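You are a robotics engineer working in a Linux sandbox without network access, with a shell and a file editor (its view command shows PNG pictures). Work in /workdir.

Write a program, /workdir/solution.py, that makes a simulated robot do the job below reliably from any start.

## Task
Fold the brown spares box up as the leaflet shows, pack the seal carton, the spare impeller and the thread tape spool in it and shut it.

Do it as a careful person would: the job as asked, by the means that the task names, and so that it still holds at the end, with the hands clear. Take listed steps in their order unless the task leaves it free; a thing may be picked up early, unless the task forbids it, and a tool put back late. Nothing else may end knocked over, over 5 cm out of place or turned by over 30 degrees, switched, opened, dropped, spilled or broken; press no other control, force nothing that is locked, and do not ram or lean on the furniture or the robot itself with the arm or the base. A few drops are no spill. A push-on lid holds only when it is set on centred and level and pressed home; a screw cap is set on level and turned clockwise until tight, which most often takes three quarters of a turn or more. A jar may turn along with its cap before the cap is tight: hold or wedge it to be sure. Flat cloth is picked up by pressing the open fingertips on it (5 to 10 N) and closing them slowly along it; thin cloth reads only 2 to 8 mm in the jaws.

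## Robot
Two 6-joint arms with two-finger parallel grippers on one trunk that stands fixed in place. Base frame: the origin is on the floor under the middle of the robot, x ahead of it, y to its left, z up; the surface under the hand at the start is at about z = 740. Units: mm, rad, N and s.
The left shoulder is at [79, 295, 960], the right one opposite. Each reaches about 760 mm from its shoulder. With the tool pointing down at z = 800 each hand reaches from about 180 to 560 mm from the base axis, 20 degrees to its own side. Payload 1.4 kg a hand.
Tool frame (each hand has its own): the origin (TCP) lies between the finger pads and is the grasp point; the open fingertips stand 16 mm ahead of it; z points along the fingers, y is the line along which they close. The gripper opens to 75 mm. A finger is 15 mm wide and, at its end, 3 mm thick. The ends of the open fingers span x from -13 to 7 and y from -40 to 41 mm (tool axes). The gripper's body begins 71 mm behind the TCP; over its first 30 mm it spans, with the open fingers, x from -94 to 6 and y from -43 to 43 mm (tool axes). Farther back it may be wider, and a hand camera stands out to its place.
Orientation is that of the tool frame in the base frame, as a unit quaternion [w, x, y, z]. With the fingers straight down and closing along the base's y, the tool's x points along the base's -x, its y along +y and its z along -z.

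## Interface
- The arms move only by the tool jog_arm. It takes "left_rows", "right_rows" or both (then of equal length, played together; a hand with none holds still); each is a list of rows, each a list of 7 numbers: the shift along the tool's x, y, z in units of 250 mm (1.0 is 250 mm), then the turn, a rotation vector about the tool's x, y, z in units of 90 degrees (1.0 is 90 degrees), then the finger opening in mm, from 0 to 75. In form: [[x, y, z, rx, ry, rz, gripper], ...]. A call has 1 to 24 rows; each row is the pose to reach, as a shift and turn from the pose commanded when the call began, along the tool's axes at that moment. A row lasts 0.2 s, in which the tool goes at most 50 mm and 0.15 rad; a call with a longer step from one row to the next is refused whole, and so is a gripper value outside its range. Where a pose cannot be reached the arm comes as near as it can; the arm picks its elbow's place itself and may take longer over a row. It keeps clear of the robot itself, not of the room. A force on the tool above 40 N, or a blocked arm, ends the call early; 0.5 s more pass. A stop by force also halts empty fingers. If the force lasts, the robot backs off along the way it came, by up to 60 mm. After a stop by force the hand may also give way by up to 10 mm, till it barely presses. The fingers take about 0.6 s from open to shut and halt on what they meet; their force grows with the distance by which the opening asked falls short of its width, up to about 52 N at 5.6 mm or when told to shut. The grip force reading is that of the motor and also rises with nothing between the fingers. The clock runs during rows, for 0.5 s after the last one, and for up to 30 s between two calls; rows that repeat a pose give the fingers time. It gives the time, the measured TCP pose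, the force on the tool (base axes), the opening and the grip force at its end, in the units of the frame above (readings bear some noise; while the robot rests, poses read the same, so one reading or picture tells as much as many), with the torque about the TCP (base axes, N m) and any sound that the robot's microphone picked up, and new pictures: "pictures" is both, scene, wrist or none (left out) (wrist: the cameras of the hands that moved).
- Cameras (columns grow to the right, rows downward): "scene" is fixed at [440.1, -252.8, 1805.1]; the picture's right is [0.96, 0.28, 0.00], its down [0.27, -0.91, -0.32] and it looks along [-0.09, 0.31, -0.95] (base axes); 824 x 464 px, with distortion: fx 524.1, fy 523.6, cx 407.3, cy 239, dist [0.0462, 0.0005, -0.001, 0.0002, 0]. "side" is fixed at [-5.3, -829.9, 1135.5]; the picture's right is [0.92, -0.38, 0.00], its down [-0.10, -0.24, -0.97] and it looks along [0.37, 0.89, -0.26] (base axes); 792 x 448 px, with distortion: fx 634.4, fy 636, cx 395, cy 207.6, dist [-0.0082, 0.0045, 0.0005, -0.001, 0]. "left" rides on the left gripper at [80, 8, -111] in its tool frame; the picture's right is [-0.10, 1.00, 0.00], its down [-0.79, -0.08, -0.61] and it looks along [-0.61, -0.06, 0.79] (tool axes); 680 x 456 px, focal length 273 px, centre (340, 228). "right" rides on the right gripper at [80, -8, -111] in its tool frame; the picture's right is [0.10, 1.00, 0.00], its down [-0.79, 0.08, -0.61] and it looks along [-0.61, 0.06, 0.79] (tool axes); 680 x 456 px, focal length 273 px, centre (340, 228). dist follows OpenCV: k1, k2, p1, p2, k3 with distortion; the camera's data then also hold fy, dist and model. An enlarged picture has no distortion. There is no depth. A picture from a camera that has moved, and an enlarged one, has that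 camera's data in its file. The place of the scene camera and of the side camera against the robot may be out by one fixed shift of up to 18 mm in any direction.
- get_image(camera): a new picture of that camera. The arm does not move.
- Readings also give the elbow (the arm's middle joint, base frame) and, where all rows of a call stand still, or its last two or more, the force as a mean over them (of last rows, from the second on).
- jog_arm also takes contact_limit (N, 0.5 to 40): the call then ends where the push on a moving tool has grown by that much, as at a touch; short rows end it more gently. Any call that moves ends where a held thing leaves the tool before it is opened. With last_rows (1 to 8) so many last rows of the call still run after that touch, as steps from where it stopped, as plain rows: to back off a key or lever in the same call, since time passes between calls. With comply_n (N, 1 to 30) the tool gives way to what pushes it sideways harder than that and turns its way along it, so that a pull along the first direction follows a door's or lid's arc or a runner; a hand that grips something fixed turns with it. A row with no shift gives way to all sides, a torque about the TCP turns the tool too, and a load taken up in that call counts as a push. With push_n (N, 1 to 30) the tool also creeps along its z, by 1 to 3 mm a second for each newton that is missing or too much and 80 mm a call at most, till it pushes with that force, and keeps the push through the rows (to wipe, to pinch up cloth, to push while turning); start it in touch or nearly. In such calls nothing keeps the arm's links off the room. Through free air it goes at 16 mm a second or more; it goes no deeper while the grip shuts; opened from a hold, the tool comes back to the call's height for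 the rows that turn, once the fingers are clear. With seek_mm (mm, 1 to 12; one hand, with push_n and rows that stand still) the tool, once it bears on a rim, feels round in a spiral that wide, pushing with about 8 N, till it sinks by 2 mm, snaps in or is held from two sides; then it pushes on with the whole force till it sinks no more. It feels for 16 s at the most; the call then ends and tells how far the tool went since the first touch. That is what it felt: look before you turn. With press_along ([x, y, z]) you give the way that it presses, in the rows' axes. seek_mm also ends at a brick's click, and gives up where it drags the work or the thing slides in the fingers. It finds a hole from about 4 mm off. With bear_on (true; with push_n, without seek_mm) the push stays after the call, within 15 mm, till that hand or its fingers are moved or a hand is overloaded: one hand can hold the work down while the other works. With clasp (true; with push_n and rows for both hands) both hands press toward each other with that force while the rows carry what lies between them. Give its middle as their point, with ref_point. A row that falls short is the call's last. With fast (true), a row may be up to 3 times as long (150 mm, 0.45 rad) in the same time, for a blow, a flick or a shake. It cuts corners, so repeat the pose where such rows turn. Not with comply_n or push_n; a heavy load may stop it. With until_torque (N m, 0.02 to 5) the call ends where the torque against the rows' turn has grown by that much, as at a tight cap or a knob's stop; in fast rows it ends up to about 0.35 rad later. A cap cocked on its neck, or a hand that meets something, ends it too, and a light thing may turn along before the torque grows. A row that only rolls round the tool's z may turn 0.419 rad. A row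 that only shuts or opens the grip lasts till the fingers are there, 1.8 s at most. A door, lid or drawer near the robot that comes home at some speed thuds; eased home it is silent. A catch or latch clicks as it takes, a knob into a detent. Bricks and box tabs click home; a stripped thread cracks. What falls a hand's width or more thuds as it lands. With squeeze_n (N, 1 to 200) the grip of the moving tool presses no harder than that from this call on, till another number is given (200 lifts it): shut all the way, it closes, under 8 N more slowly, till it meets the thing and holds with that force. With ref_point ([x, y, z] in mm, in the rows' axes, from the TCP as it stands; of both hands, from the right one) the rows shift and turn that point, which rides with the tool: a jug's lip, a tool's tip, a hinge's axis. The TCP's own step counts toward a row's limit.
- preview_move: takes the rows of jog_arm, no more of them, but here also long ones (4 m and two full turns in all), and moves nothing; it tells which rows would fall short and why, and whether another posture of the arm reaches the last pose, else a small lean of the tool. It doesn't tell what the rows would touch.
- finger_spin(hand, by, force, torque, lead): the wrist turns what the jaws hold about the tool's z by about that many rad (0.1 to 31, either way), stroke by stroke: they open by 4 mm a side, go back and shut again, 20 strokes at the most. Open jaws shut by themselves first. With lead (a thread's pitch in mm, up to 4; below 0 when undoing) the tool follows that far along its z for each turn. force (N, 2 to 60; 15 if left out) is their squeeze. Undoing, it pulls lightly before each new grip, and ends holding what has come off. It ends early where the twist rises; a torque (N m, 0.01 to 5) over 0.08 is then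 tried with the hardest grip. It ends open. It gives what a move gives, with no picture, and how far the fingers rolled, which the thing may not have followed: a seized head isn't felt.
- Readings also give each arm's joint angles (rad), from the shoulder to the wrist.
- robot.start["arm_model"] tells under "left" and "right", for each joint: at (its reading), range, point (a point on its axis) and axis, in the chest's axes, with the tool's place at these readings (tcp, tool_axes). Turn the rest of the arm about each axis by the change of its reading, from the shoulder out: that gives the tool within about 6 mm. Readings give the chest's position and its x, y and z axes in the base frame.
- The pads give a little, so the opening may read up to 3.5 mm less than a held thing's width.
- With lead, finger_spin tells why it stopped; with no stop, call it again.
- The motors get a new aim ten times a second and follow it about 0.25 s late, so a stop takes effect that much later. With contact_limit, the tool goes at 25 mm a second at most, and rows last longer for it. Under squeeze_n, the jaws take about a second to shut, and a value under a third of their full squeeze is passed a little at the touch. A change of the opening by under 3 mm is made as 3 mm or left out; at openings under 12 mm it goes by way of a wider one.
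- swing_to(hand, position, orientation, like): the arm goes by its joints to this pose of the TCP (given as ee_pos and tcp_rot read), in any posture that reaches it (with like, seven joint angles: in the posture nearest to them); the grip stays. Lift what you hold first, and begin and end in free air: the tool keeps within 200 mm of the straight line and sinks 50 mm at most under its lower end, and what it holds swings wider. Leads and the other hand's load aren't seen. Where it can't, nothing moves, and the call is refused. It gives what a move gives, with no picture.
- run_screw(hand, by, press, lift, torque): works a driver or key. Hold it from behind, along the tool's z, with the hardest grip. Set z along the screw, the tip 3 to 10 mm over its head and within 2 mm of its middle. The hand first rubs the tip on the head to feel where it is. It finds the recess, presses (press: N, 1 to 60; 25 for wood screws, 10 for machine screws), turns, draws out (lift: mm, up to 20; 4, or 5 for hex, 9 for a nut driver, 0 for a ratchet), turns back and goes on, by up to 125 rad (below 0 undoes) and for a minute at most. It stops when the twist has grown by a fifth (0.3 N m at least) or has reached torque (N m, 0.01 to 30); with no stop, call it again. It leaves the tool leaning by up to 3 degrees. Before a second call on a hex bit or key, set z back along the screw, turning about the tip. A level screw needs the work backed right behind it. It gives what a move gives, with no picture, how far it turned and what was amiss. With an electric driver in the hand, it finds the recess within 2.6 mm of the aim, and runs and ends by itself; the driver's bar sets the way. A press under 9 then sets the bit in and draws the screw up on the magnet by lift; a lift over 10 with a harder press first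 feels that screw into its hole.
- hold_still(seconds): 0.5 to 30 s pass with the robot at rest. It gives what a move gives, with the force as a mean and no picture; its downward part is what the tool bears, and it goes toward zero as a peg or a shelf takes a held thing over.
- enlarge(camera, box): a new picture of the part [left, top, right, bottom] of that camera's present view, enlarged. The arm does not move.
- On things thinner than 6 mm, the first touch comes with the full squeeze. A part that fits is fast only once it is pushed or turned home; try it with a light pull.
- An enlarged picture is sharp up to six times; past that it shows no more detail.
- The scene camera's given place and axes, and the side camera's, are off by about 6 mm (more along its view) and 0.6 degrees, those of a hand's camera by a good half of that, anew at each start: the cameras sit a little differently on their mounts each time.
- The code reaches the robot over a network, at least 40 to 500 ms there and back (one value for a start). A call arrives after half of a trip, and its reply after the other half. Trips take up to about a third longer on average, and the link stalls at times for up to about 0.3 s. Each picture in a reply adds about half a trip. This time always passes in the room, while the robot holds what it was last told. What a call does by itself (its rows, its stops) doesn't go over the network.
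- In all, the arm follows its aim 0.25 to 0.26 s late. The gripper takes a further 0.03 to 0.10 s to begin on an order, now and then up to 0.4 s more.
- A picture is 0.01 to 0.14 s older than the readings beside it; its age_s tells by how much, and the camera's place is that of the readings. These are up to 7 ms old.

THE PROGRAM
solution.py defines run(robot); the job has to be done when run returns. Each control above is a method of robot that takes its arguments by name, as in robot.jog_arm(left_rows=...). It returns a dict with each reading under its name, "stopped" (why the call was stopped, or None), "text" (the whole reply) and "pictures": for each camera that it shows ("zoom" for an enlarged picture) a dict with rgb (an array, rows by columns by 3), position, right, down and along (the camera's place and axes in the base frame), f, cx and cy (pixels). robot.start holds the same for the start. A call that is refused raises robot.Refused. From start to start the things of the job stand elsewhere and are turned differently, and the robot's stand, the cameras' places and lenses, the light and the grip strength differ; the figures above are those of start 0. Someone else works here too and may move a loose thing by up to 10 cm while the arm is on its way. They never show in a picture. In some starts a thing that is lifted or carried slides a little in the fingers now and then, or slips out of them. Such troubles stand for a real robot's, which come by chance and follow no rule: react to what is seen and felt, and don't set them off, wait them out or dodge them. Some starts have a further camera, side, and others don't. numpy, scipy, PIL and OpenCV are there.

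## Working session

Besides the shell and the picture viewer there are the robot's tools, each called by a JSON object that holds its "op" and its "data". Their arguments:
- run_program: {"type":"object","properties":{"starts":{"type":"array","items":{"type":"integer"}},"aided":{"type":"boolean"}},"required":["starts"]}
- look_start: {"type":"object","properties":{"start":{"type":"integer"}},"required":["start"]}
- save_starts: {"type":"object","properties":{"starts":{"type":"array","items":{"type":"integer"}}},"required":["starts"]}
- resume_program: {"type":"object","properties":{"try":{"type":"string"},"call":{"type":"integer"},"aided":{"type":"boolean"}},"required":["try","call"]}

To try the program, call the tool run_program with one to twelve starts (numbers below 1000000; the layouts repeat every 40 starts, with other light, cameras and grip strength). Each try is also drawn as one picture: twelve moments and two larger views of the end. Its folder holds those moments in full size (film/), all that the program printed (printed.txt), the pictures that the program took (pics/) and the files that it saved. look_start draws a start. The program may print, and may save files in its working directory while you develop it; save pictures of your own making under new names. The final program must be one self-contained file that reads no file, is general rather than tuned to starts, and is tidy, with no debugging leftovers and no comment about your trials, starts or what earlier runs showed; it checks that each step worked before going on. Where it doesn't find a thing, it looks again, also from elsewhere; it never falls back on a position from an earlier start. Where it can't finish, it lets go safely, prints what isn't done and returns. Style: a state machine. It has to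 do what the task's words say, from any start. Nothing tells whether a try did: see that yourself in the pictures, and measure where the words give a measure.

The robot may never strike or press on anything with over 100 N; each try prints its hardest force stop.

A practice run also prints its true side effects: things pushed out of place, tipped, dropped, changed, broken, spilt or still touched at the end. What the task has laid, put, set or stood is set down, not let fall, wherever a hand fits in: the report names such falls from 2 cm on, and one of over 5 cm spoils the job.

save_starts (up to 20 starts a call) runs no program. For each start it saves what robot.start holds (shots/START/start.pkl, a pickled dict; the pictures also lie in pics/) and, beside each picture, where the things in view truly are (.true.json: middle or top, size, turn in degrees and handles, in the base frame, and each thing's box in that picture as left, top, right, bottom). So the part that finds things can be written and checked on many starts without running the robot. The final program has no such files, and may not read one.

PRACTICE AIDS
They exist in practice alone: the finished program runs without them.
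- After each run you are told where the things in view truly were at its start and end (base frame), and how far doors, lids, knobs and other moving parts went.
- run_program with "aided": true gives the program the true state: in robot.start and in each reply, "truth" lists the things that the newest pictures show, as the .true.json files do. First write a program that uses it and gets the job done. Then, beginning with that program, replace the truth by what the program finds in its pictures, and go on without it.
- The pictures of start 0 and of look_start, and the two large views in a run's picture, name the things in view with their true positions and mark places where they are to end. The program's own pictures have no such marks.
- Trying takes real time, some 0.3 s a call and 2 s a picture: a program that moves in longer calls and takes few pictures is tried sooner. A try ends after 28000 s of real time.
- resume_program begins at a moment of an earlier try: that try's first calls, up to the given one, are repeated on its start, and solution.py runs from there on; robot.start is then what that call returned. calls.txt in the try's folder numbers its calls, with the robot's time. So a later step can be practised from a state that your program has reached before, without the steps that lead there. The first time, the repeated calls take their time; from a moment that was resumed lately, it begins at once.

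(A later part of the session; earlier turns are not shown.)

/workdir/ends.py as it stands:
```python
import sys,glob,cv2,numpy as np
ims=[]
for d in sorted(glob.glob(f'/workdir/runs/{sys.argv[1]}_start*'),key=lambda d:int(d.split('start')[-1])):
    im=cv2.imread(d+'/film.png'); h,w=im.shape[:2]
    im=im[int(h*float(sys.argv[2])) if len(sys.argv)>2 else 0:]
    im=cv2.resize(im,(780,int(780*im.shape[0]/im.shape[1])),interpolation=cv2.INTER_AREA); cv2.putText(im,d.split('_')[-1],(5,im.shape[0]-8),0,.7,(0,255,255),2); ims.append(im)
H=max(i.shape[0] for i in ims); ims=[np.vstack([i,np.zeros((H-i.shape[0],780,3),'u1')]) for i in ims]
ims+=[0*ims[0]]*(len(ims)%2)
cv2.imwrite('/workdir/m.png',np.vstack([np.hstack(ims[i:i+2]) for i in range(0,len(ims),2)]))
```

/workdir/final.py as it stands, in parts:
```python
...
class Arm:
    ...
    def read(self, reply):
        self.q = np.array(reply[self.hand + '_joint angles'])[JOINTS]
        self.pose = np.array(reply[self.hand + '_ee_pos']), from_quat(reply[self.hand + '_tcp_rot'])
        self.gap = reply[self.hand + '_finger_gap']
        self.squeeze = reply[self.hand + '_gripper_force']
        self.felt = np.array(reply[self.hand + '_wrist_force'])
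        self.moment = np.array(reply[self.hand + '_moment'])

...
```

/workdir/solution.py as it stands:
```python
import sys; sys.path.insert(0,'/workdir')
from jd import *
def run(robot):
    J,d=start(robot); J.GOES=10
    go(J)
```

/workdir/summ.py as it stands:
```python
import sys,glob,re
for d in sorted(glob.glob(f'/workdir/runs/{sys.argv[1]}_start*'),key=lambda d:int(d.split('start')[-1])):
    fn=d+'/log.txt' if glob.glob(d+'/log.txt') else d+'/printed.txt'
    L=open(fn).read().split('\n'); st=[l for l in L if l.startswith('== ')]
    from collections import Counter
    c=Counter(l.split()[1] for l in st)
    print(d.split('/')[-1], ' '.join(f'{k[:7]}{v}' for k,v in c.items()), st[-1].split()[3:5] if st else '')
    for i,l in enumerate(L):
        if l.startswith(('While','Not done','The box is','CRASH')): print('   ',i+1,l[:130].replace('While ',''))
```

```bash
cd /workdir && ls && wc -l core.py sv.py job.py
```

```text
__pycache__
a.log
b.log
bel.py
boxm.py
build.py
cal1.py
cal2.py
cal3.py
core.py
core_12.py
core_13.py
core_14.py
core_15.py
core_16.py
core_v1.py
core_v2.py
crop.py
d1.txt
d2.txt
d3.txt
dev.py
dry.py
e1.py
ed.py
ends.py
exp_ears.py
exp_pinch.py
fallback_095.py
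final.py
fold.py
fr.py
geo.py
gp.py
jd.py
job.py
job_12.py
job_13.py
job_14.py
job_15.py
job_16.py
job_v1.py
job_v2.py
job_v3.py
kin.py
lib0.py
lib1.py
lib2.py
m.png
mont.py
p1.py
p2.py
p3.py
p4.py
p5.py
p6.py
p7.py
p8.py
p9.py
pics
reach.py
rect.py
relook.py
runs
scan.py
scan2.py
scan3.py
shots
solution.py
start0
state
stub.py
summ.py
sv.py
sv_15.py
sv_16.py
sv_v2.py
sv_v3.py
t1.py
t10.py
t11.py
t12.py
t13.py
t14.py
t15.py
t16.py
t17.py
t18.py
t19.py
t2.py
t20.py
t3.py
t4.py
t5.py
t6.py
t7.py
t8.py
t9.py
t_cal.py
t_clr.py
t_ekf.py
t_hold.py
t_look.py
t_meet.py
t_meet2.py
t_meet3.py
t_meet4.py
t_parts.py
t_pick.py
tips.py
top.py
top2.py
vis.py
   880 core.py
   289 sv.py
  1372 job.py
  2541 total
```

```bash
cd /workdir && python ends.py 099 .62 && python summ.py 099
```

```text
099_start0 SURVEY1 SIDES7 RECOVER1 BACK_EA3 FRONT_E4 FRONT_W2 WINGS4 BACK_WA3 PACK4 SHUT2 ['1058', 't=2059']
    19 standing the sides up: the edge of panel L does not come up.
    214 The box is folded, packed and shut.
099_start31 SURVEY1 SIDES4 RECOVER1 BACK_EA3 FRONT_E4 FRONT_W2 WINGS4 BACK_WA3 PACK6 SHUT2 ['904', 't=2112']
    19 standing the sides up: the box does not look as expected.
    178 The box is folded, packed and shut.
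099_start32 SURVEY1 SIDES6 RECOVER3 BACK_EA3 FRONT_E4 FRONT_W2 WINGS4 BACK_WA3 PACK4 SHUT2 ['994', 't=1988']
    20 standing the sides up: neither hand can slide the box.
    23 standing the sides up: neither hand can slide the box.
    27 standing the sides up: neither hand can slide the box.
    194 The box is folded, packed and shut.
099_start33 SURVEY1 SIDES4 BACK_EA3 FRONT_E4 FRONT_W2 WINGS4 BACK_WA3 PACK4 SHUT2 ['845', 't=1730']
    172 The box is folded, packed and shut.
099_start34 SURVEY1 SIDES4 BACK_EA3 FRONT_E4 FRONT_W2 WINGS4 BACK_WA3 PACK5 RECOVER1 SHUT2 ['904', 't=2094']
    134 packing the parts: the spare impeller is not between the fingers.
    182 The box is folded, packed and shut.
099_start35 SURVEY1 SIDES4 RECOVER2 BACK_EA3 FRONT_E4 FRONT_W2 WINGS4 BACK_WA3 PACK7 SHUT2 ['990', 't=1916']
    25 standing the sides up: the box does not look as expected.
    136 packing the parts: the right hand cannot reach [613. -69. 777.].
    189 The box is folded, packed and shut.
099_start36 SURVEY1 SIDES3 BACK_EA3 FRONT_E5 FRONT_W2 WINGS4 BACK_WA3 PACK7 RECOVER2 SHUT2 ['974', 't=2346']
    131 packing the parts: the left hand cannot reach [ 431. -100.  798.].
    135 packing the parts: the left hand cannot reach [ 429. -100.  798.].
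    189 The box is folded, packed and shut.
099_start37 SURVEY1 SIDES3 BACK_EA3 FRONT_E4 FRONT_W2 WINGS4 BACK_WA3 PACK5 SHUT2 ['819', 't=1645']
    162 The box is folded, packed and shut.
099_start38 SURVEY1 SIDES4 BACK_EA3 FRONT_E4 FRONT_W2 WINGS4 BACK_WA3 PACK5 SHUT2 ['897', 't=1731']
    177 The box is folded, packed and shut.
099_start39 SURVEY1 SIDES4 BACK_EA3 FRONT_E4 FRONT_W2 WINGS4 BACK_WA3 PACK5 SHUT2 ['892', 't=1792']
    177 The box is folded, packed and shut.
```

View /workdir/m.png

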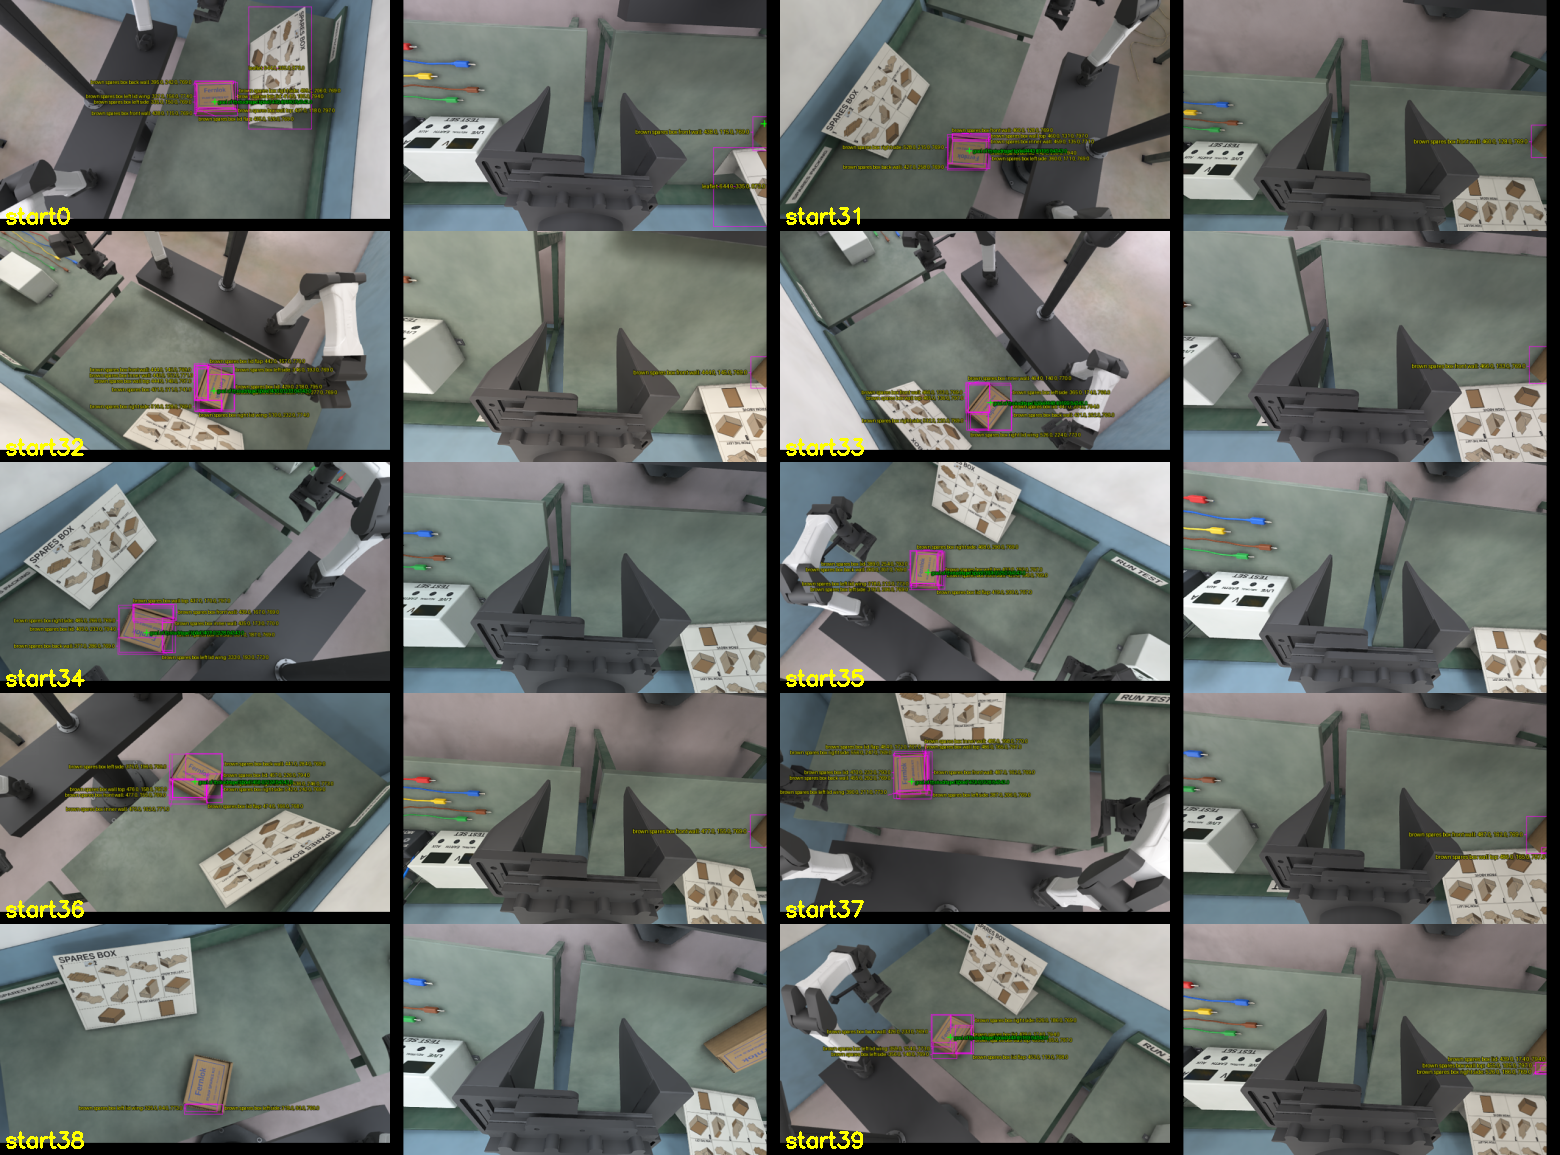

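```bash
cd /workdir && cat build.py && python build.py && wc final.py && python -c "import ast;ast.parse(open('final.py').read())" && grep -n "truth\|pickle\|open(" final.py | head
```

```text
"""python build.py -> final.py (one file); python build.py s also copies it to solution.py"""
import re,sys,ast,shutil
HEAD='''"""Folds the spares box, packs the three parts in it and shuts it.

The arms are soft and their readings are off, so a Kalman filter keeps track of the joints' offsets, the cameras'
mounts, the box's place and its creases from the card's outline in the pictures. For each step a planner picks a
hand, a grasp and a place for the box. A state machine takes the steps in the leaflet's order and checks each one.
"""
import re
from collections import Counter
from contextlib import suppress
from enum import Enum
from itertools import compress, islice, product

import cv2
import numpy as np
from scipy.ndimage import distance_transform_edt, map_coordinates
from scipy.sparse import csr_matrix
from scipy.sparse.csgraph import dijkstra
from scipy.spatial import cKDTree
from scipy.spatial.transform import Rotation
'''
def body(fn):
    L=open(fn).read().split('\n'); i=max(k for k,l in enumerate(L) if l.startswith(('import ','from ')))
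    return '\n'.join(L[i+1:]).strip('\n')
s=HEAD+'\n'+'\n\n\n'.join(body(f) for f in('core.py','sv.py','job.py'))+'\n'
s=s.replace("    def note(self, *args, **options):\n        pass\n\n","")
s='\n'.join(l for l in s.split('\n') if not re.match(r'\s*(self\.note\(|self\.label \+?= |view\.fit = )',l) and not l.endswith('# dev'))
assert 'note(' not in s.replace('note_failure(','') and '.label' not in s
ast.parse(s); open('final.py','w').write(s); print(len(s.split('\n')),'lines')
if 's' in sys.argv: shutil.copy('final.py','solution.py')
2500 lines
  2499  15621 127886 final.py
```

```bash
cd /workdir && python build.py s && cp solution.py cand_100.py && mkdir -p /tmp/iso && cp solution.py /tmp/iso/ && cd /tmp/iso && python -c "import solution; print(solution.run)" && (python -m pyflakes solution.py 2>/dev/null | head)
```

```text
2500 lines
<function run at 0x7fb66c42e2a0>
```

{"op": "run_program", "data": {"starts": [81,82,83,84,88,97,98,99,100,65]}}

```text
start 81: the program ran to its end; ended at 1868 s after 737 calls; force stops 0; side effects: none; picture: runs/100_start81/film.png
truly, at the start (base frame, mm): brown spares box middle [460.0, 70.0, 741.0], turned 3.0 degrees; seal carton middle [306.0, -259.0, 752.0], turned -40.0 degrees; brown spares box inside top [460.0, 72.0, 743.0], turned 3.0 degrees; spare impeller middle [434.0, -185.0, 751.0], turned -19.0 degrees; thread tape spool middle [574.0, -170.0, 749.0], turned -33.0 degrees; brown spares box left side middle [346.0, 65.0, 741.0], turned to -0.0 degrees (shut 90.0, open 0.0); brown spares box left back ear middle [342.0, 158.0, 741.0], turned to 0.0 degrees (shut 90.0, open 0.0); brown spares box left front ear middle [350.0, -27.0, 741.0], turned to -0.0 degrees (shut 90.0, open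 0.0); brown spares box left lid wing middle [349.0, 252.0, 741.0], turned to 0.0 degrees (shut 90.0, open 0.0); brown spares box back wall middle [456.0, 165.0, 741.0], turned to -0.0 degrees (shut 90.0, open 0.0); brown spares box front wall middle [464.0, -24.0, 741.0], turned to -0.0 degrees (shut 90.0, open 0.0); brown spares box wall top middle [466.0, -55.0, 741.0], turned to -0.0 degrees (shut 90.0, open 0.0); brown spares box inner wall middle [467.0, -85.0, 741.0], turned to -0.0 degrees (shut 90.0, open 0.0); brown spares box lid middle [452.0, 254.0, 741.0], turned to -0.0 degrees (shut 90.0, open 0.0); brown spares box right side middle [574.0, 76.0, 741.0], turned to -0.0 degrees (shut 90.0, open 0.0); brown spares box lid flap middle [448.0, 338.0, 741.0], turned to -0.0 degrees (shut 90.0, open 0.0)
truly, at the end (base frame, mm): brown spares box middle [423.0, 191.0, 741.0], turned 13.0 degrees; seal carton middle [374.0, 176.0, 755.0], turned -75.0 degrees; brown spares box inside top [422.0, 193.0, 743.0], turned 13.0 degrees; spare impeller middle [421.0, 200.0, 754.0], turned 129.0 degrees; thread tape spool middle [474.0, 204.0, 752.0], turned -4.0 degrees; brown spares box left back ear middle [352.0, 240.0, 769.0], turned to 89.5 degrees (shut 90.0, open 0.0); brown spares box back wall middle [407.0, 257.0, 769.0], turned to 87.8 degrees (shut 90.0, open 0.0); brown spares box left lid wing middle [341.0, 177.0, 773.0], turned to 88.6 degrees (shut 90.0, open 0.0); brown spares box right back ear middle [464.0, 266.0, 769.0], turned to 89.5 degrees (shut 90.0, open 0.0); brown spares box left side middle [339.0, 171.0, 769.0], turned to 89.7 degrees (shut 90.0, open 0.0); brown spares box lid middle [421.0, 198.0, 794.0], turned to 94.6 degrees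 (shut 90.0, open 0.0); brown spares box right lid wing middle [502.0, 215.0, 773.0], turned to 89.5 degrees (shut 90.0, open 0.0); brown spares box right side middle [507.0, 211.0, 769.0], turned to 89.7 degrees (shut 90.0, open 0.0); brown spares box left front ear middle [382.0, 116.0, 769.0], turned to 89.6 degrees (shut 90.0, open 0.0); brown spares box wall top middle [438.0, 129.0, 797.0], turned to 79.2 degrees (shut 90.0, open 0.0); brown spares box lid flap middle [436.0, 137.0, 768.0], turned to 85.3 degrees (shut 90.0, open 0.0)
truly, parts that move: brown spares box left side turns from 90 (shut) to 0 (open) degrees: -0 at the start, -0 to 144.5 on the way, 89.7 at the end; brown spares box left back ear turns from 90 (shut) to 0 (open) degrees: 0 at the start, -18.5 to 147.7 on the way, 89.5 at the end; brown spares box left front ear turns from 90 (shut) to 0 (open) degrees: -0 at the start, -18.3 to 147.9 on the way, 89.6 at the end; brown spares box left lid wing turns from 90 (shut) to 0 (open) degrees: 0 at the start, 0 to 148.6 on the way, 88.6 at the end; brown spares box back wall turns from 90 (shut) to 0 (open) degrees: -0 at the start, -1.9 to 90.4 on the way, 87.8 at the end; brown spares box front wall turns from 90 (shut) to 0 (open) degrees: -0 at the start, -3.7 to 90.4 on the way, 89.6 at the end; brown spares box wall top turns from 90 (shut) to 0 (open) degrees: -0 at the start, -1.2 to 97.7 on the way, 79.2 at the end; brown spares box inner wall turns from 90 (shut) to 0 (open) degrees: -0 at the start, -0 to 109 on the way, 99.9 at the end
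The box is folded, packed and shut.

start 82: the program ran to its end; ended at 1903 s after 695 calls; force stops 0; side effects: none; picture: runs/100_start82/film.png
truly, at the start (base frame, mm): brown spares box middle [474.0, 77.0, 741.0], turned 25.0 degrees; seal carton middle [387.0, -149.0, 752.0], turned 52.0 degrees; brown spares box inside top [473.0, 78.0, 743.0], turned 25.0 degrees; spare impeller middle [560.0, -182.0, 751.0], turned 113.0 degrees; thread tape spool middle [432.0, -344.0, 749.0], turned 14.0 degrees; brown spares box left back ear middle [332.0, 113.0, 742.0], turned to 0.0 degrees (shut 90.0, open 0.0); brown spares box left side middle [370.0, 29.0, 741.0], turned to 0.0 degrees (shut 90.0, open 0.0); brown spares box left lid wing middle [303.0, 203.0, 742.0], turned to 0.0 degrees (shut 90.0, open 0.0); brown spares box back wall middle [435.0, 162.0, 742.0], turned to 0.0 degrees (shut 90.0, open 0.0); brown spares box left front ear middle [409.0, -55.0, 741.0], turned to 0.0 degrees (shut 90.0, open 0.0); brown spares box lid middle [398.0, 243.0, 742.0], turned to -0.0 degrees (shut 90.0, open 0.0); brown spares box front wall middle [513.0, -9.0, 741.0], turned to -0.0 degrees (shut 90.0, open 0.0); brown spares box wall top middle [526.0, -37.0, 741.0], turned to 0.0 degrees (shut 90.0, open 0.0); brown spares box lid flap middle [363.0, 320.0, 741.0], turned to 0.0 degrees (shut 90.0, open 0.0); brown spares box right back ear middle [539.0, 208.0, 741.0], turned to 0.0 degrees (shut 90.0, open 0.0); brown spares box inner wall middle [539.0, -65.0, 741.0], turned to 0.0 degrees (shut 90.0, open 0.0)
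truly, at the end (base frame, mm): brown spares box middle [439.0, 185.0, 741.0], turned 13.0 degrees; seal carton middle [383.0, 171.0, 755.0], turned 110.0 degrees; brown spares box inside top [438.0, 186.0, 743.0], turned 13.0 degrees; spare impeller middle [423.0, 198.0, 754.0], turned -118.0 degrees; thread tape spool middle [482.0, 194.0, 752.0], turned 132.0 degrees; brown spares box left back ear middle [368.0, 233.0, 769.0], turned to 89.5 degrees (shut 90.0, open 0.0); brown spares box back wall middle [423.0, 250.0, 769.0], turned to 88.7 degrees (shut 90.0, open 0.0); brown spares box left lid wing middle [358.0, 170.0, 773.0], turned to 89.4 degrees (shut 90.0, open 0.0); brown spares box left side middle [354.0, 164.0, 769.0], turned to 89.7 degrees (shut 90.0, open 0.0); brown spares box lid middle [437.0, 191.0, 793.0], turned to 94.4 degrees (shut 90.0, open 0.0); brown spares box right lid wing middle [518.0, 208.0, 773.0], turned to 88.1 degrees (shut 90.0, open 0.0); brown spares box right side middle [523.0, 205.0, 769.0], turned to 89.7 degrees (shut 90.0, open 0.0); brown spares box wall top middle [453.0, 123.0, 797.0], turned to 80.0 degrees (shut 90.0, open 0.0); brown spares box left front ear middle [398.0, 110.0, 769.0], turned to 89.6 degrees (shut 90.0, open 0.0); brown spares box lid flap middle [451.0, 131.0, 767.0], turned to 85.6 degrees (shut 90.0, open 0.0); brown spares box inner wall middle [452.0, 127.0, 771.0], turned to 99.1 degrees (shut 90.0, open 0.0)
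truly, parts that move: brown spares box left back ear turns from 90 (shut) to 0 (open) degrees: 0 at the start, -17.9 to 147.4 on the way, 89.5 at the end; brown spares box left side turns from 90 (shut) to 0 (open) degrees: 0 at the start, 0 to 144.2 on the way, 89.7 at the end; brown spares box left lid wing turns from 90 (shut) to 0 (open) degrees: 0 at the start, 0 to 150.6 on the way, 89.4 at the end; brown spares box back wall turns from 90 (shut) to 0 (open) degrees: 0 at the start, -1.2 to 90.4 on the way, 88.7 at the end; brown spares box left front ear turns from 90 (shut) to 0 (open) degrees: 0 at the start, -17.6 to 147.8 on the way, 89.6 at the end; brown spares box lid turns from 90 (shut) to 0 (open) degrees: -0 at the start, -1.1 to 94.4 on the way, 94.4 at the end; brown spares box front wall turns from 90 (shut) to 0 (open) degrees: -0 at the start, -2.7 to 90.5 on the way, 89.6 at the end; brown spares box wall top turns from 90 (shut) to 0 (open) degrees: 0 at the start, -1.5 to 97.3 on the way, 80 at the end
The box is folded, packed and shut.

start 83: the program ran to its end; ended at 2169 s after 793 calls; force stops 0; side effects: none; picture: runs/100_start83/film.png
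truly, at the start (base frame, mm): brown spares box middle [381.0, 243.0, 741.0], turned 158.0 degrees; seal carton middle [512.0, 16.0, 752.0], turned 56.0 degrees; brown spares box inside top [380.0, 241.0, 743.0], turned 158.0 degrees; spare impeller middle [319.0, -114.0, 751.0], turned -46.0 degrees; thread tape spool middle [477.0, -163.0, 749.0], turned -96.0 degrees; brown spares box back wall middle [345.0, 155.0, 741.0], turned to -0.0 degrees (shut 90.0, open 0.0); brown spares box left side middle [486.0, 199.0, 741.0], turned to -0.0 degrees (shut 90.0, open 0.0); brown spares box left back ear middle [451.0, 113.0, 741.0], turned to 0.0 degrees (shut 90.0, open 0.0); brown spares box front wall middle [417.0, 330.0, 741.0], turned to -0.0 degrees (shut 90.0, open 0.0); brown spares box right side middle [275.0, 286.0, 741.0], turned to -0.0 degrees (shut 90.0, open 0.0); brown spares box right back ear middle [240.0, 201.0, 741.0], turned to 0.0 degrees (shut 90.0, open 0.0); brown spares box wall top middle [429.0, 358.0, 741.0], turned to -0.0 degrees (shut 90.0, open 0.0); brown spares box lid middle [311.0, 73.0, 741.0], turned to -0.0 degrees (shut 90.0, open 0.0); brown spares box left front ear middle [521.0, 284.0, 741.0], turned to -0.0 degrees (shut 90.0, open 0.0); brown spares box lid flap middle [278.0, -5.0, 741.0], turned to -0.0 degrees (shut 90.0, open 0.0); brown spares box right front ear middle [311.0, 372.0, 741.0], turned to -0.0 degrees (shut 90.0, open 0.0)
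truly, at the end (base frame, mm): brown spares box middle [378.0, 216.0, 741.0], turned 29.0 degrees; seal carton middle [334.0, 186.0, 755.0], turned 118.0 degrees; brown spares box inside top [377.0, 218.0, 743.0], turned 29.0 degrees; spare impeller middle [366.0, 241.0, 754.0], turned 61.0 degrees; thread tape spool middle [425.0, 232.0, 752.0], turned -84.0 degrees; brown spares box back wall middle [345.0, 275.0, 769.0], turned to 87.8 degrees (shut 90.0, open 0.0); brown spares box left back ear middle [297.0, 244.0, 769.0], turned to 89.5 degrees (shut 90.0, open 0.0); brown spares box lid middle [375.0, 222.0, 794.0], turned to 94.4 degrees (shut 90.0, open 0.0); brown spares box right lid wing middle [448.0, 261.0, 774.0], turned to 88.6 degrees (shut 90.0, open 0.0); brown spares box left lid wing middle [304.0, 181.0, 774.0], turned to 89.5 degrees (shut 90.0, open 0.0); brown spares box right side middle [454.0, 258.0, 769.0], turned to 89.7 degrees (shut 90.0, open 0.0); brown spares box left side middle [302.0, 174.0, 769.0], turned to 89.7 degrees (shut 90.0, open 0.0); brown spares box wall top middle [409.0, 161.0, 797.0], turned to 79.7 degrees (shut 90.0, open 0.0); brown spares box lid flap middle [405.0, 168.0, 769.0], turned to 85.4 degrees (shut 90.0, open 0.0); brown spares box inner wall middle [407.0, 164.0, 771.0], turned to 99.4 degrees (shut 90.0, open 0.0); brown spares box front wall middle [410.0, 158.0, 769.0], turned to 89.6 degrees (shut 90.0, open 0.0)
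truly, parts that move: brown spares box back wall turns from 90 (shut) to 0 (open) degrees: -0 at the start, -1 to 90.4 on the way, 87.8 at the end; brown spares box left side turns from 90 (shut) to 0 (open) degrees: -0 at the start, -0 to 150.1 on the way, 89.7 at the end; brown spares box left back ear turns from 90 (shut) to 0 (open) degrees: 0 at the start, -35.8 to 148 on the way, 89.5 at the end; brown spares box front wall turns from 90 (shut) to 0 (open) degrees: -0 at the start, -1 to 90.5 on the way, 89.6 at the end; brown spares box right side turns from 90 (shut) to 0 (open) degrees: -0 at the start, -0 to 146.5 on the way, 89.7 at the end; brown spares box right back ear turns from 90 (shut) to 0 (open) degrees: 0 at the start, -24 to 147.3 on the way, 89.5 at the end; brown spares box wall top turns from 90 (shut) to 0 (open) degrees: -0 at the start, -3.5 to 97.5 on the way, 79.7 at the end; brown spares box lid turns from 90 (shut) to 0 (open) degrees: -0 at the start, -0.5 to 94.4 on the way, 94.4 at the end
While packing the parts: the thread tape spool has been moved.
The box is folded, packed and shut.

start 84: the program ran to its end; ended at 2080 s after 719 calls; force stops 1, the hardest at 40 N; side effects: none; picture: runs/100_start84/film.png
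truly, at the start (base frame, mm): brown spares box middle [525.0, 82.0, 741.0], turned 18.0 degrees; seal carton middle [351.0, -108.0, 752.0], turned 77.0 degrees; brown spares box inside top [525.0, 83.0, 743.0], turned 18.0 degrees; spare impeller middle [495.0, -154.0, 751.0], turned -84.0 degrees; thread tape spool middle [377.0, -282.0, 749.0], turned -39.0 degrees; brown spares box left back ear middle [388.0, 135.0, 741.0], turned to 0.0 degrees (shut 90.0, open 0.0); brown spares box left side middle [417.0, 46.0, 741.0], turned to -0.0 degrees (shut 90.0, open 0.0); brown spares box left front ear middle [445.0, -42.0, 741.0], turned to -0.0 degrees (shut 90.0, open 0.0); brown spares box left lid wing middle [371.0, 227.0, 741.0], turned to 0.0 degrees (shut 90.0, open 0.0); brown spares box back wall middle [496.0, 171.0, 741.0], turned to -0.0 degrees (shut 90.0, open 0.0); brown spares box inner wall middle [573.0, -67.0, 741.0], turned to -0.0 degrees (shut 90.0, open 0.0); brown spares box lid middle [469.0, 256.0, 741.0], turned to -0.0 degrees (shut 90.0, open 0.0); brown spares box wall top middle [564.0, -38.0, 741.0], turned to -0.0 degrees (shut 90.0, open 0.0); brown spares box front wall middle [554.0, -8.0, 741.0], turned to -0.0 degrees (shut 90.0, open 0.0); brown spares box lid flap middle [443.0, 336.0, 741.0], turned to -0.0 degrees (shut 90.0, open 0.0)
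truly, at the end (base frame, mm): brown spares box middle [389.0, 39.0, 741.0], turned -7.0 degrees; seal carton middle [339.0, 40.0, 755.0], turned 83.0 degrees; brown spares box inside top [389.0, 41.0, 743.0], turned -7.0 degrees; spare impeller middle [385.0, 40.0, 754.0], turned 22.0 degrees; thread tape spool middle [438.0, 33.0, 752.0], turned 59.0 degrees; brown spares box left back ear middle [340.0, 109.0, 769.0], turned to 89.5 degrees (shut 90.0, open 0.0); brown spares box back wall middle [398.0, 106.0, 769.0], turned to 87.8 degrees (shut 90.0, open 0.0)
truly, parts that move: brown spares box left back ear turns from 90 (shut) to 0 (open) degrees: 0 at the start, -20.3 to 147.5 on the way, 89.5 at the end; brown spares box left side turns from 90 (shut) to 0 (open) degrees: -0 at the start, -0 to 145.1 on the way, 89.7 at the end; brown spares box left front ear turns from 90 (shut) to 0 (open) degrees: -0 at the start, -20.1 to 148 on the way, 89.6 at the end; brown spares box left lid wing turns from 90 (shut) to 0 (open) degrees: 0 at the start, 0 to 149.2 on the way, 88.7 at the end; brown spares box back wall turns from 90 (shut) to 0 (open) degrees: -0 at the start, -0.8 to 90.5 on the way, 87.8 at the end; brown spares box inner wall turns from 90 (shut) to 0 (open) degrees: -0 at the start, -0 to 108.3 on the way, 98.9 at the end; brown spares box lid turns from 90 (shut) to 0 (open) degrees: -0 at the start, -0.6 to 94.4 on the way, 94.4 at the end; brown spares box wall top turns from 90 (shut) to 0 (open) degrees: -0 at the start, -1.4 to 97.9 on the way, 80.2 at the end
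While packing the parts: a move was stopped: stopped in row 2 (right hand): the force on the tool passed its limit at 40 N (the readings are from after the stop); the commanded pose is now the measured one.
The box is folded, packed and shut.

start 88: the program ran to its end; ended at 2140 s after 803 calls; force stops 0; side effects: none; picture: runs/100_start88/film.png
truly, at the start (base frame, mm): brown spares box middle [289.0, 144.0, 741.0], turned -2.0 degrees; seal carton middle [404.0, -82.0, 752.0], turned -87.0 degrees; brown spares box inside top [289.0, 146.0, 743.0], turned -2.0 degrees; spare impeller middle [283.0, -108.0, 751.0], turned 29.0 degrees; thread tape spool middle [533.0, -61.0, 749.0], turned 134.0 degrees; brown spares box right back ear middle [407.0, 231.0, 741.0], turned to 0.0 degrees (shut 90.0, open 0.0); brown spares box right side middle [403.0, 139.0, 741.0], turned to -0.0 degrees (shut 90.0, open 0.0); brown spares box back wall middle [293.0, 238.0, 741.0], turned to -0.0 degrees (shut 90.0, open 0.0); brown spares box right lid wing middle [400.0, 326.0, 741.0], turned to 0.0 degrees (shut 90.0, open 0.0); brown spares box lid middle [297.0, 327.0, 741.0], turned to -0.0 degrees (shut 90.0, open 0.0); brown spares box right front ear middle [399.0, 46.0, 741.0], turned to -0.0 degrees (shut 90.0, open 0.0); brown spares box front wall middle [285.0, 50.0, 741.0], turned to -0.0 degrees (shut 90.0, open 0.0); brown spares box left back ear middle [179.0, 241.0, 741.0], turned to 0.0 degrees (shut 90.0, open 0.0); brown spares box left side middle [175.0, 149.0, 741.0], turned to -0.0 degrees (shut 90.0, open 0.0); brown spares box wall top middle [284.0, 19.0, 741.0], turned to -0.0 degrees (shut 90.0, open 0.0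); leaflet middle [605.0, 262.0, 873.0], turned -84.0 degrees
truly, at the end (base frame, mm): brown spares box middle [375.0, 57.0, 741.0], turned -27.0 degrees; seal carton middle [326.0, 77.0, 755.0], turned 64.0 degrees; brown spares box inside top [376.0, 58.0, 743.0], turned -27.0 degrees; spare impeller middle [373.0, 68.0, 754.0], turned -144.0 degrees; thread tape spool middle [413.0, 35.0, 757.0], turned -55.0 degrees; brown spares box left back ear middle [353.0, 139.0, 769.0], turned to 89.5 degrees (shut 90.0, open 0.0); brown spares box left lid wing middle [304.0, 99.0, 773.0], turned to 88.2 degrees (shut 90.0, open 0.0); brown spares box left side middle [298.0, 96.0, 769.0], turned to 89.7 degrees (shut 90.0, open 0.0); brown spares box back wall middle [406.0, 117.0, 769.0], turned to 87.8 degrees (shut 90.0, open 0.0); leaflet middle [607.0, 263.0, 873.0], turned -83.0 degrees; brown spares box lid middle [378.0, 63.0, 794.0], turned to 94.6 degrees (shut 90.0, open 0.0)
truly, parts that move: brown spares box right back ear turns from 90 (shut) to 0 (open) degrees: 0 at the start, -31.8 to 147.8 on the way, 89.5 at the end; brown spares box right side turns from 90 (shut) to 0 (open) degrees: -0 at the start, -0 to 149.2 on the way, 89.7 at the end; brown spares box back wall turns from 90 (shut) to 0 (open) degrees: -0 at the start, -0.8 to 90.4 on the way, 87.8 at the end; brown spares box right lid wing turns from 90 (shut) to 0 (open) degrees: 0 at the start, 0 to 150.7 on the way, 89.2 at the end; brown spares box lid turns from 90 (shut) to 0 (open) degrees: -0 at the start, -1.8 to 94.6 on the way, 94.6 at the end; brown spares box right front ear turns from 90 (shut) to 0 (open) degrees: -0 at the start, -31.4 to 147.7 on the way, 89.6 at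 the end; brown spares box front wall turns from 90 (shut) to 0 (open) degrees: -0 at the start, -0.6 to 90.5 on the way, 89.6 at the end; brown spares box left back ear turns from 90 (shut) to 0 (open) degrees: 0 at the start, -22 to 147.3 on the way, 89.5 at the end
While turning the back ears in: the box does not look as expected.
The box is folded, packed and shut.

start 97: the program ran to its end; ended at 2083 s after 862 calls; force stops 0; side effects: none; picture: runs/100_start97/film.png
truly, at the start (base frame, mm): brown spares box middle [501.0, 168.0, 741.0], turned 6.0 degrees; seal carton middle [492.0, -160.0, 752.0], turned -97.0 degrees; brown spares box inside top [501.0, 170.0, 743.0], turned 6.0 degrees; spare impeller middle [474.0, -79.0, 751.0], turned -96.0 degrees; thread tape spool middle [711.0, -24.0, 749.0], turned -173.0 degrees; brown spares box left side middle [388.0, 157.0, 741.0], turned to -0.0 degrees (shut 90.0, open 0.0); brown spares box left front ear middle [397.0, 65.0, 741.0], turned to -0.0 degrees (shut 90.0, open 0.0); brown spares box left back ear middle [379.0, 249.0, 741.0], turned to 0.0 degrees (shut 90.0, open 0.0); brown spares box inner wall middle [517.0, 14.0, 741.0], turned to -0.0 degrees (shut 90.0, open 0.0); brown spares box left lid wing middle [381.0, 344.0, 741.0], turned to 0.0 degrees (shut 90.0, open 0.0); brown spares box front wall middle [511.0, 75.0, 741.0], turned to -0.0 degrees (shut 90.0, open 0.0); brown spares box back wall middle [492.0, 262.0, 741.0], turned to -0.0 degrees (shut 90.0, open 0.0); brown spares box wall top middle [514.0, 44.0, 741.0], turned to -0.0 degrees (shut 90.0, open 0.0); brown spares box lid middle [484.0, 351.0, 741.0], turned to -0.0 degrees (shut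 90.0, open 0.0); brown spares box right side middle [615.0, 180.0, 741.0], turned to -0.0 degrees (shut 90.0, open 0.0); brown spares box right front ear middle [624.0, 87.0, 741.0], turned to -0.0 degrees (shut 90.0, open 0.0)
truly, at the end (base frame, mm): brown spares box middle [455.0, 204.0, 741.0], turned 11.0 degrees; seal carton middle [405.0, 188.0, 755.0], turned -78.0 degrees; brown spares box inside top [455.0, 205.0, 743.0], turned 11.0 degrees; spare impeller middle [448.0, 214.0, 754.0], turned 50.0 degrees; thread tape spool middle [503.0, 207.0, 752.0], turned -91.0 degrees; brown spares box left back ear middle [387.0, 256.0, 769.0], turned to 89.5 degrees (shut 90.0, open 0.0); brown spares box back wall middle [443.0, 270.0, 769.0], turned to 87.8 degrees (shut 90.0, open 0.0); brown spares box left lid wing middle [373.0, 193.0, 773.0], turned to 89.0 degrees (shut 90.0, open 0.0); brown spares box left side middle [370.0, 188.0, 769.0], turned to 89.7 degrees (shut 90.0, open 0.0); brown spares box lid middle [454.0, 211.0, 794.0], turned to 94.5 degrees (shut 90.0, open 0.0); brown spares box right back ear middle [500.0, 276.0, 769.0], turned to 89.5 degrees (shut 90.0, open 0.0); brown spares box left front ear middle [410.0, 131.0, 769.0], turned to 89.6 degrees (shut 90.0, open 0.0); brown spares box right lid wing middle [535.0, 223.0, 773.0], turned to 88.7 degrees (shut 90.0, open 0.0); brown spares box wall top middle [467.0, 141.0, 797.0], turned to 79.8 degrees (shut 90.0, open 0.0); brown spares box lid flap middle [465.0, 149.0, 768.0], turned to 85.3 degrees (shut 90.0, open 0.0); brown spares box right side middle [540.0, 219.0, 769.0], turned to 89.7 degrees (shut 90.0, open 0.0)
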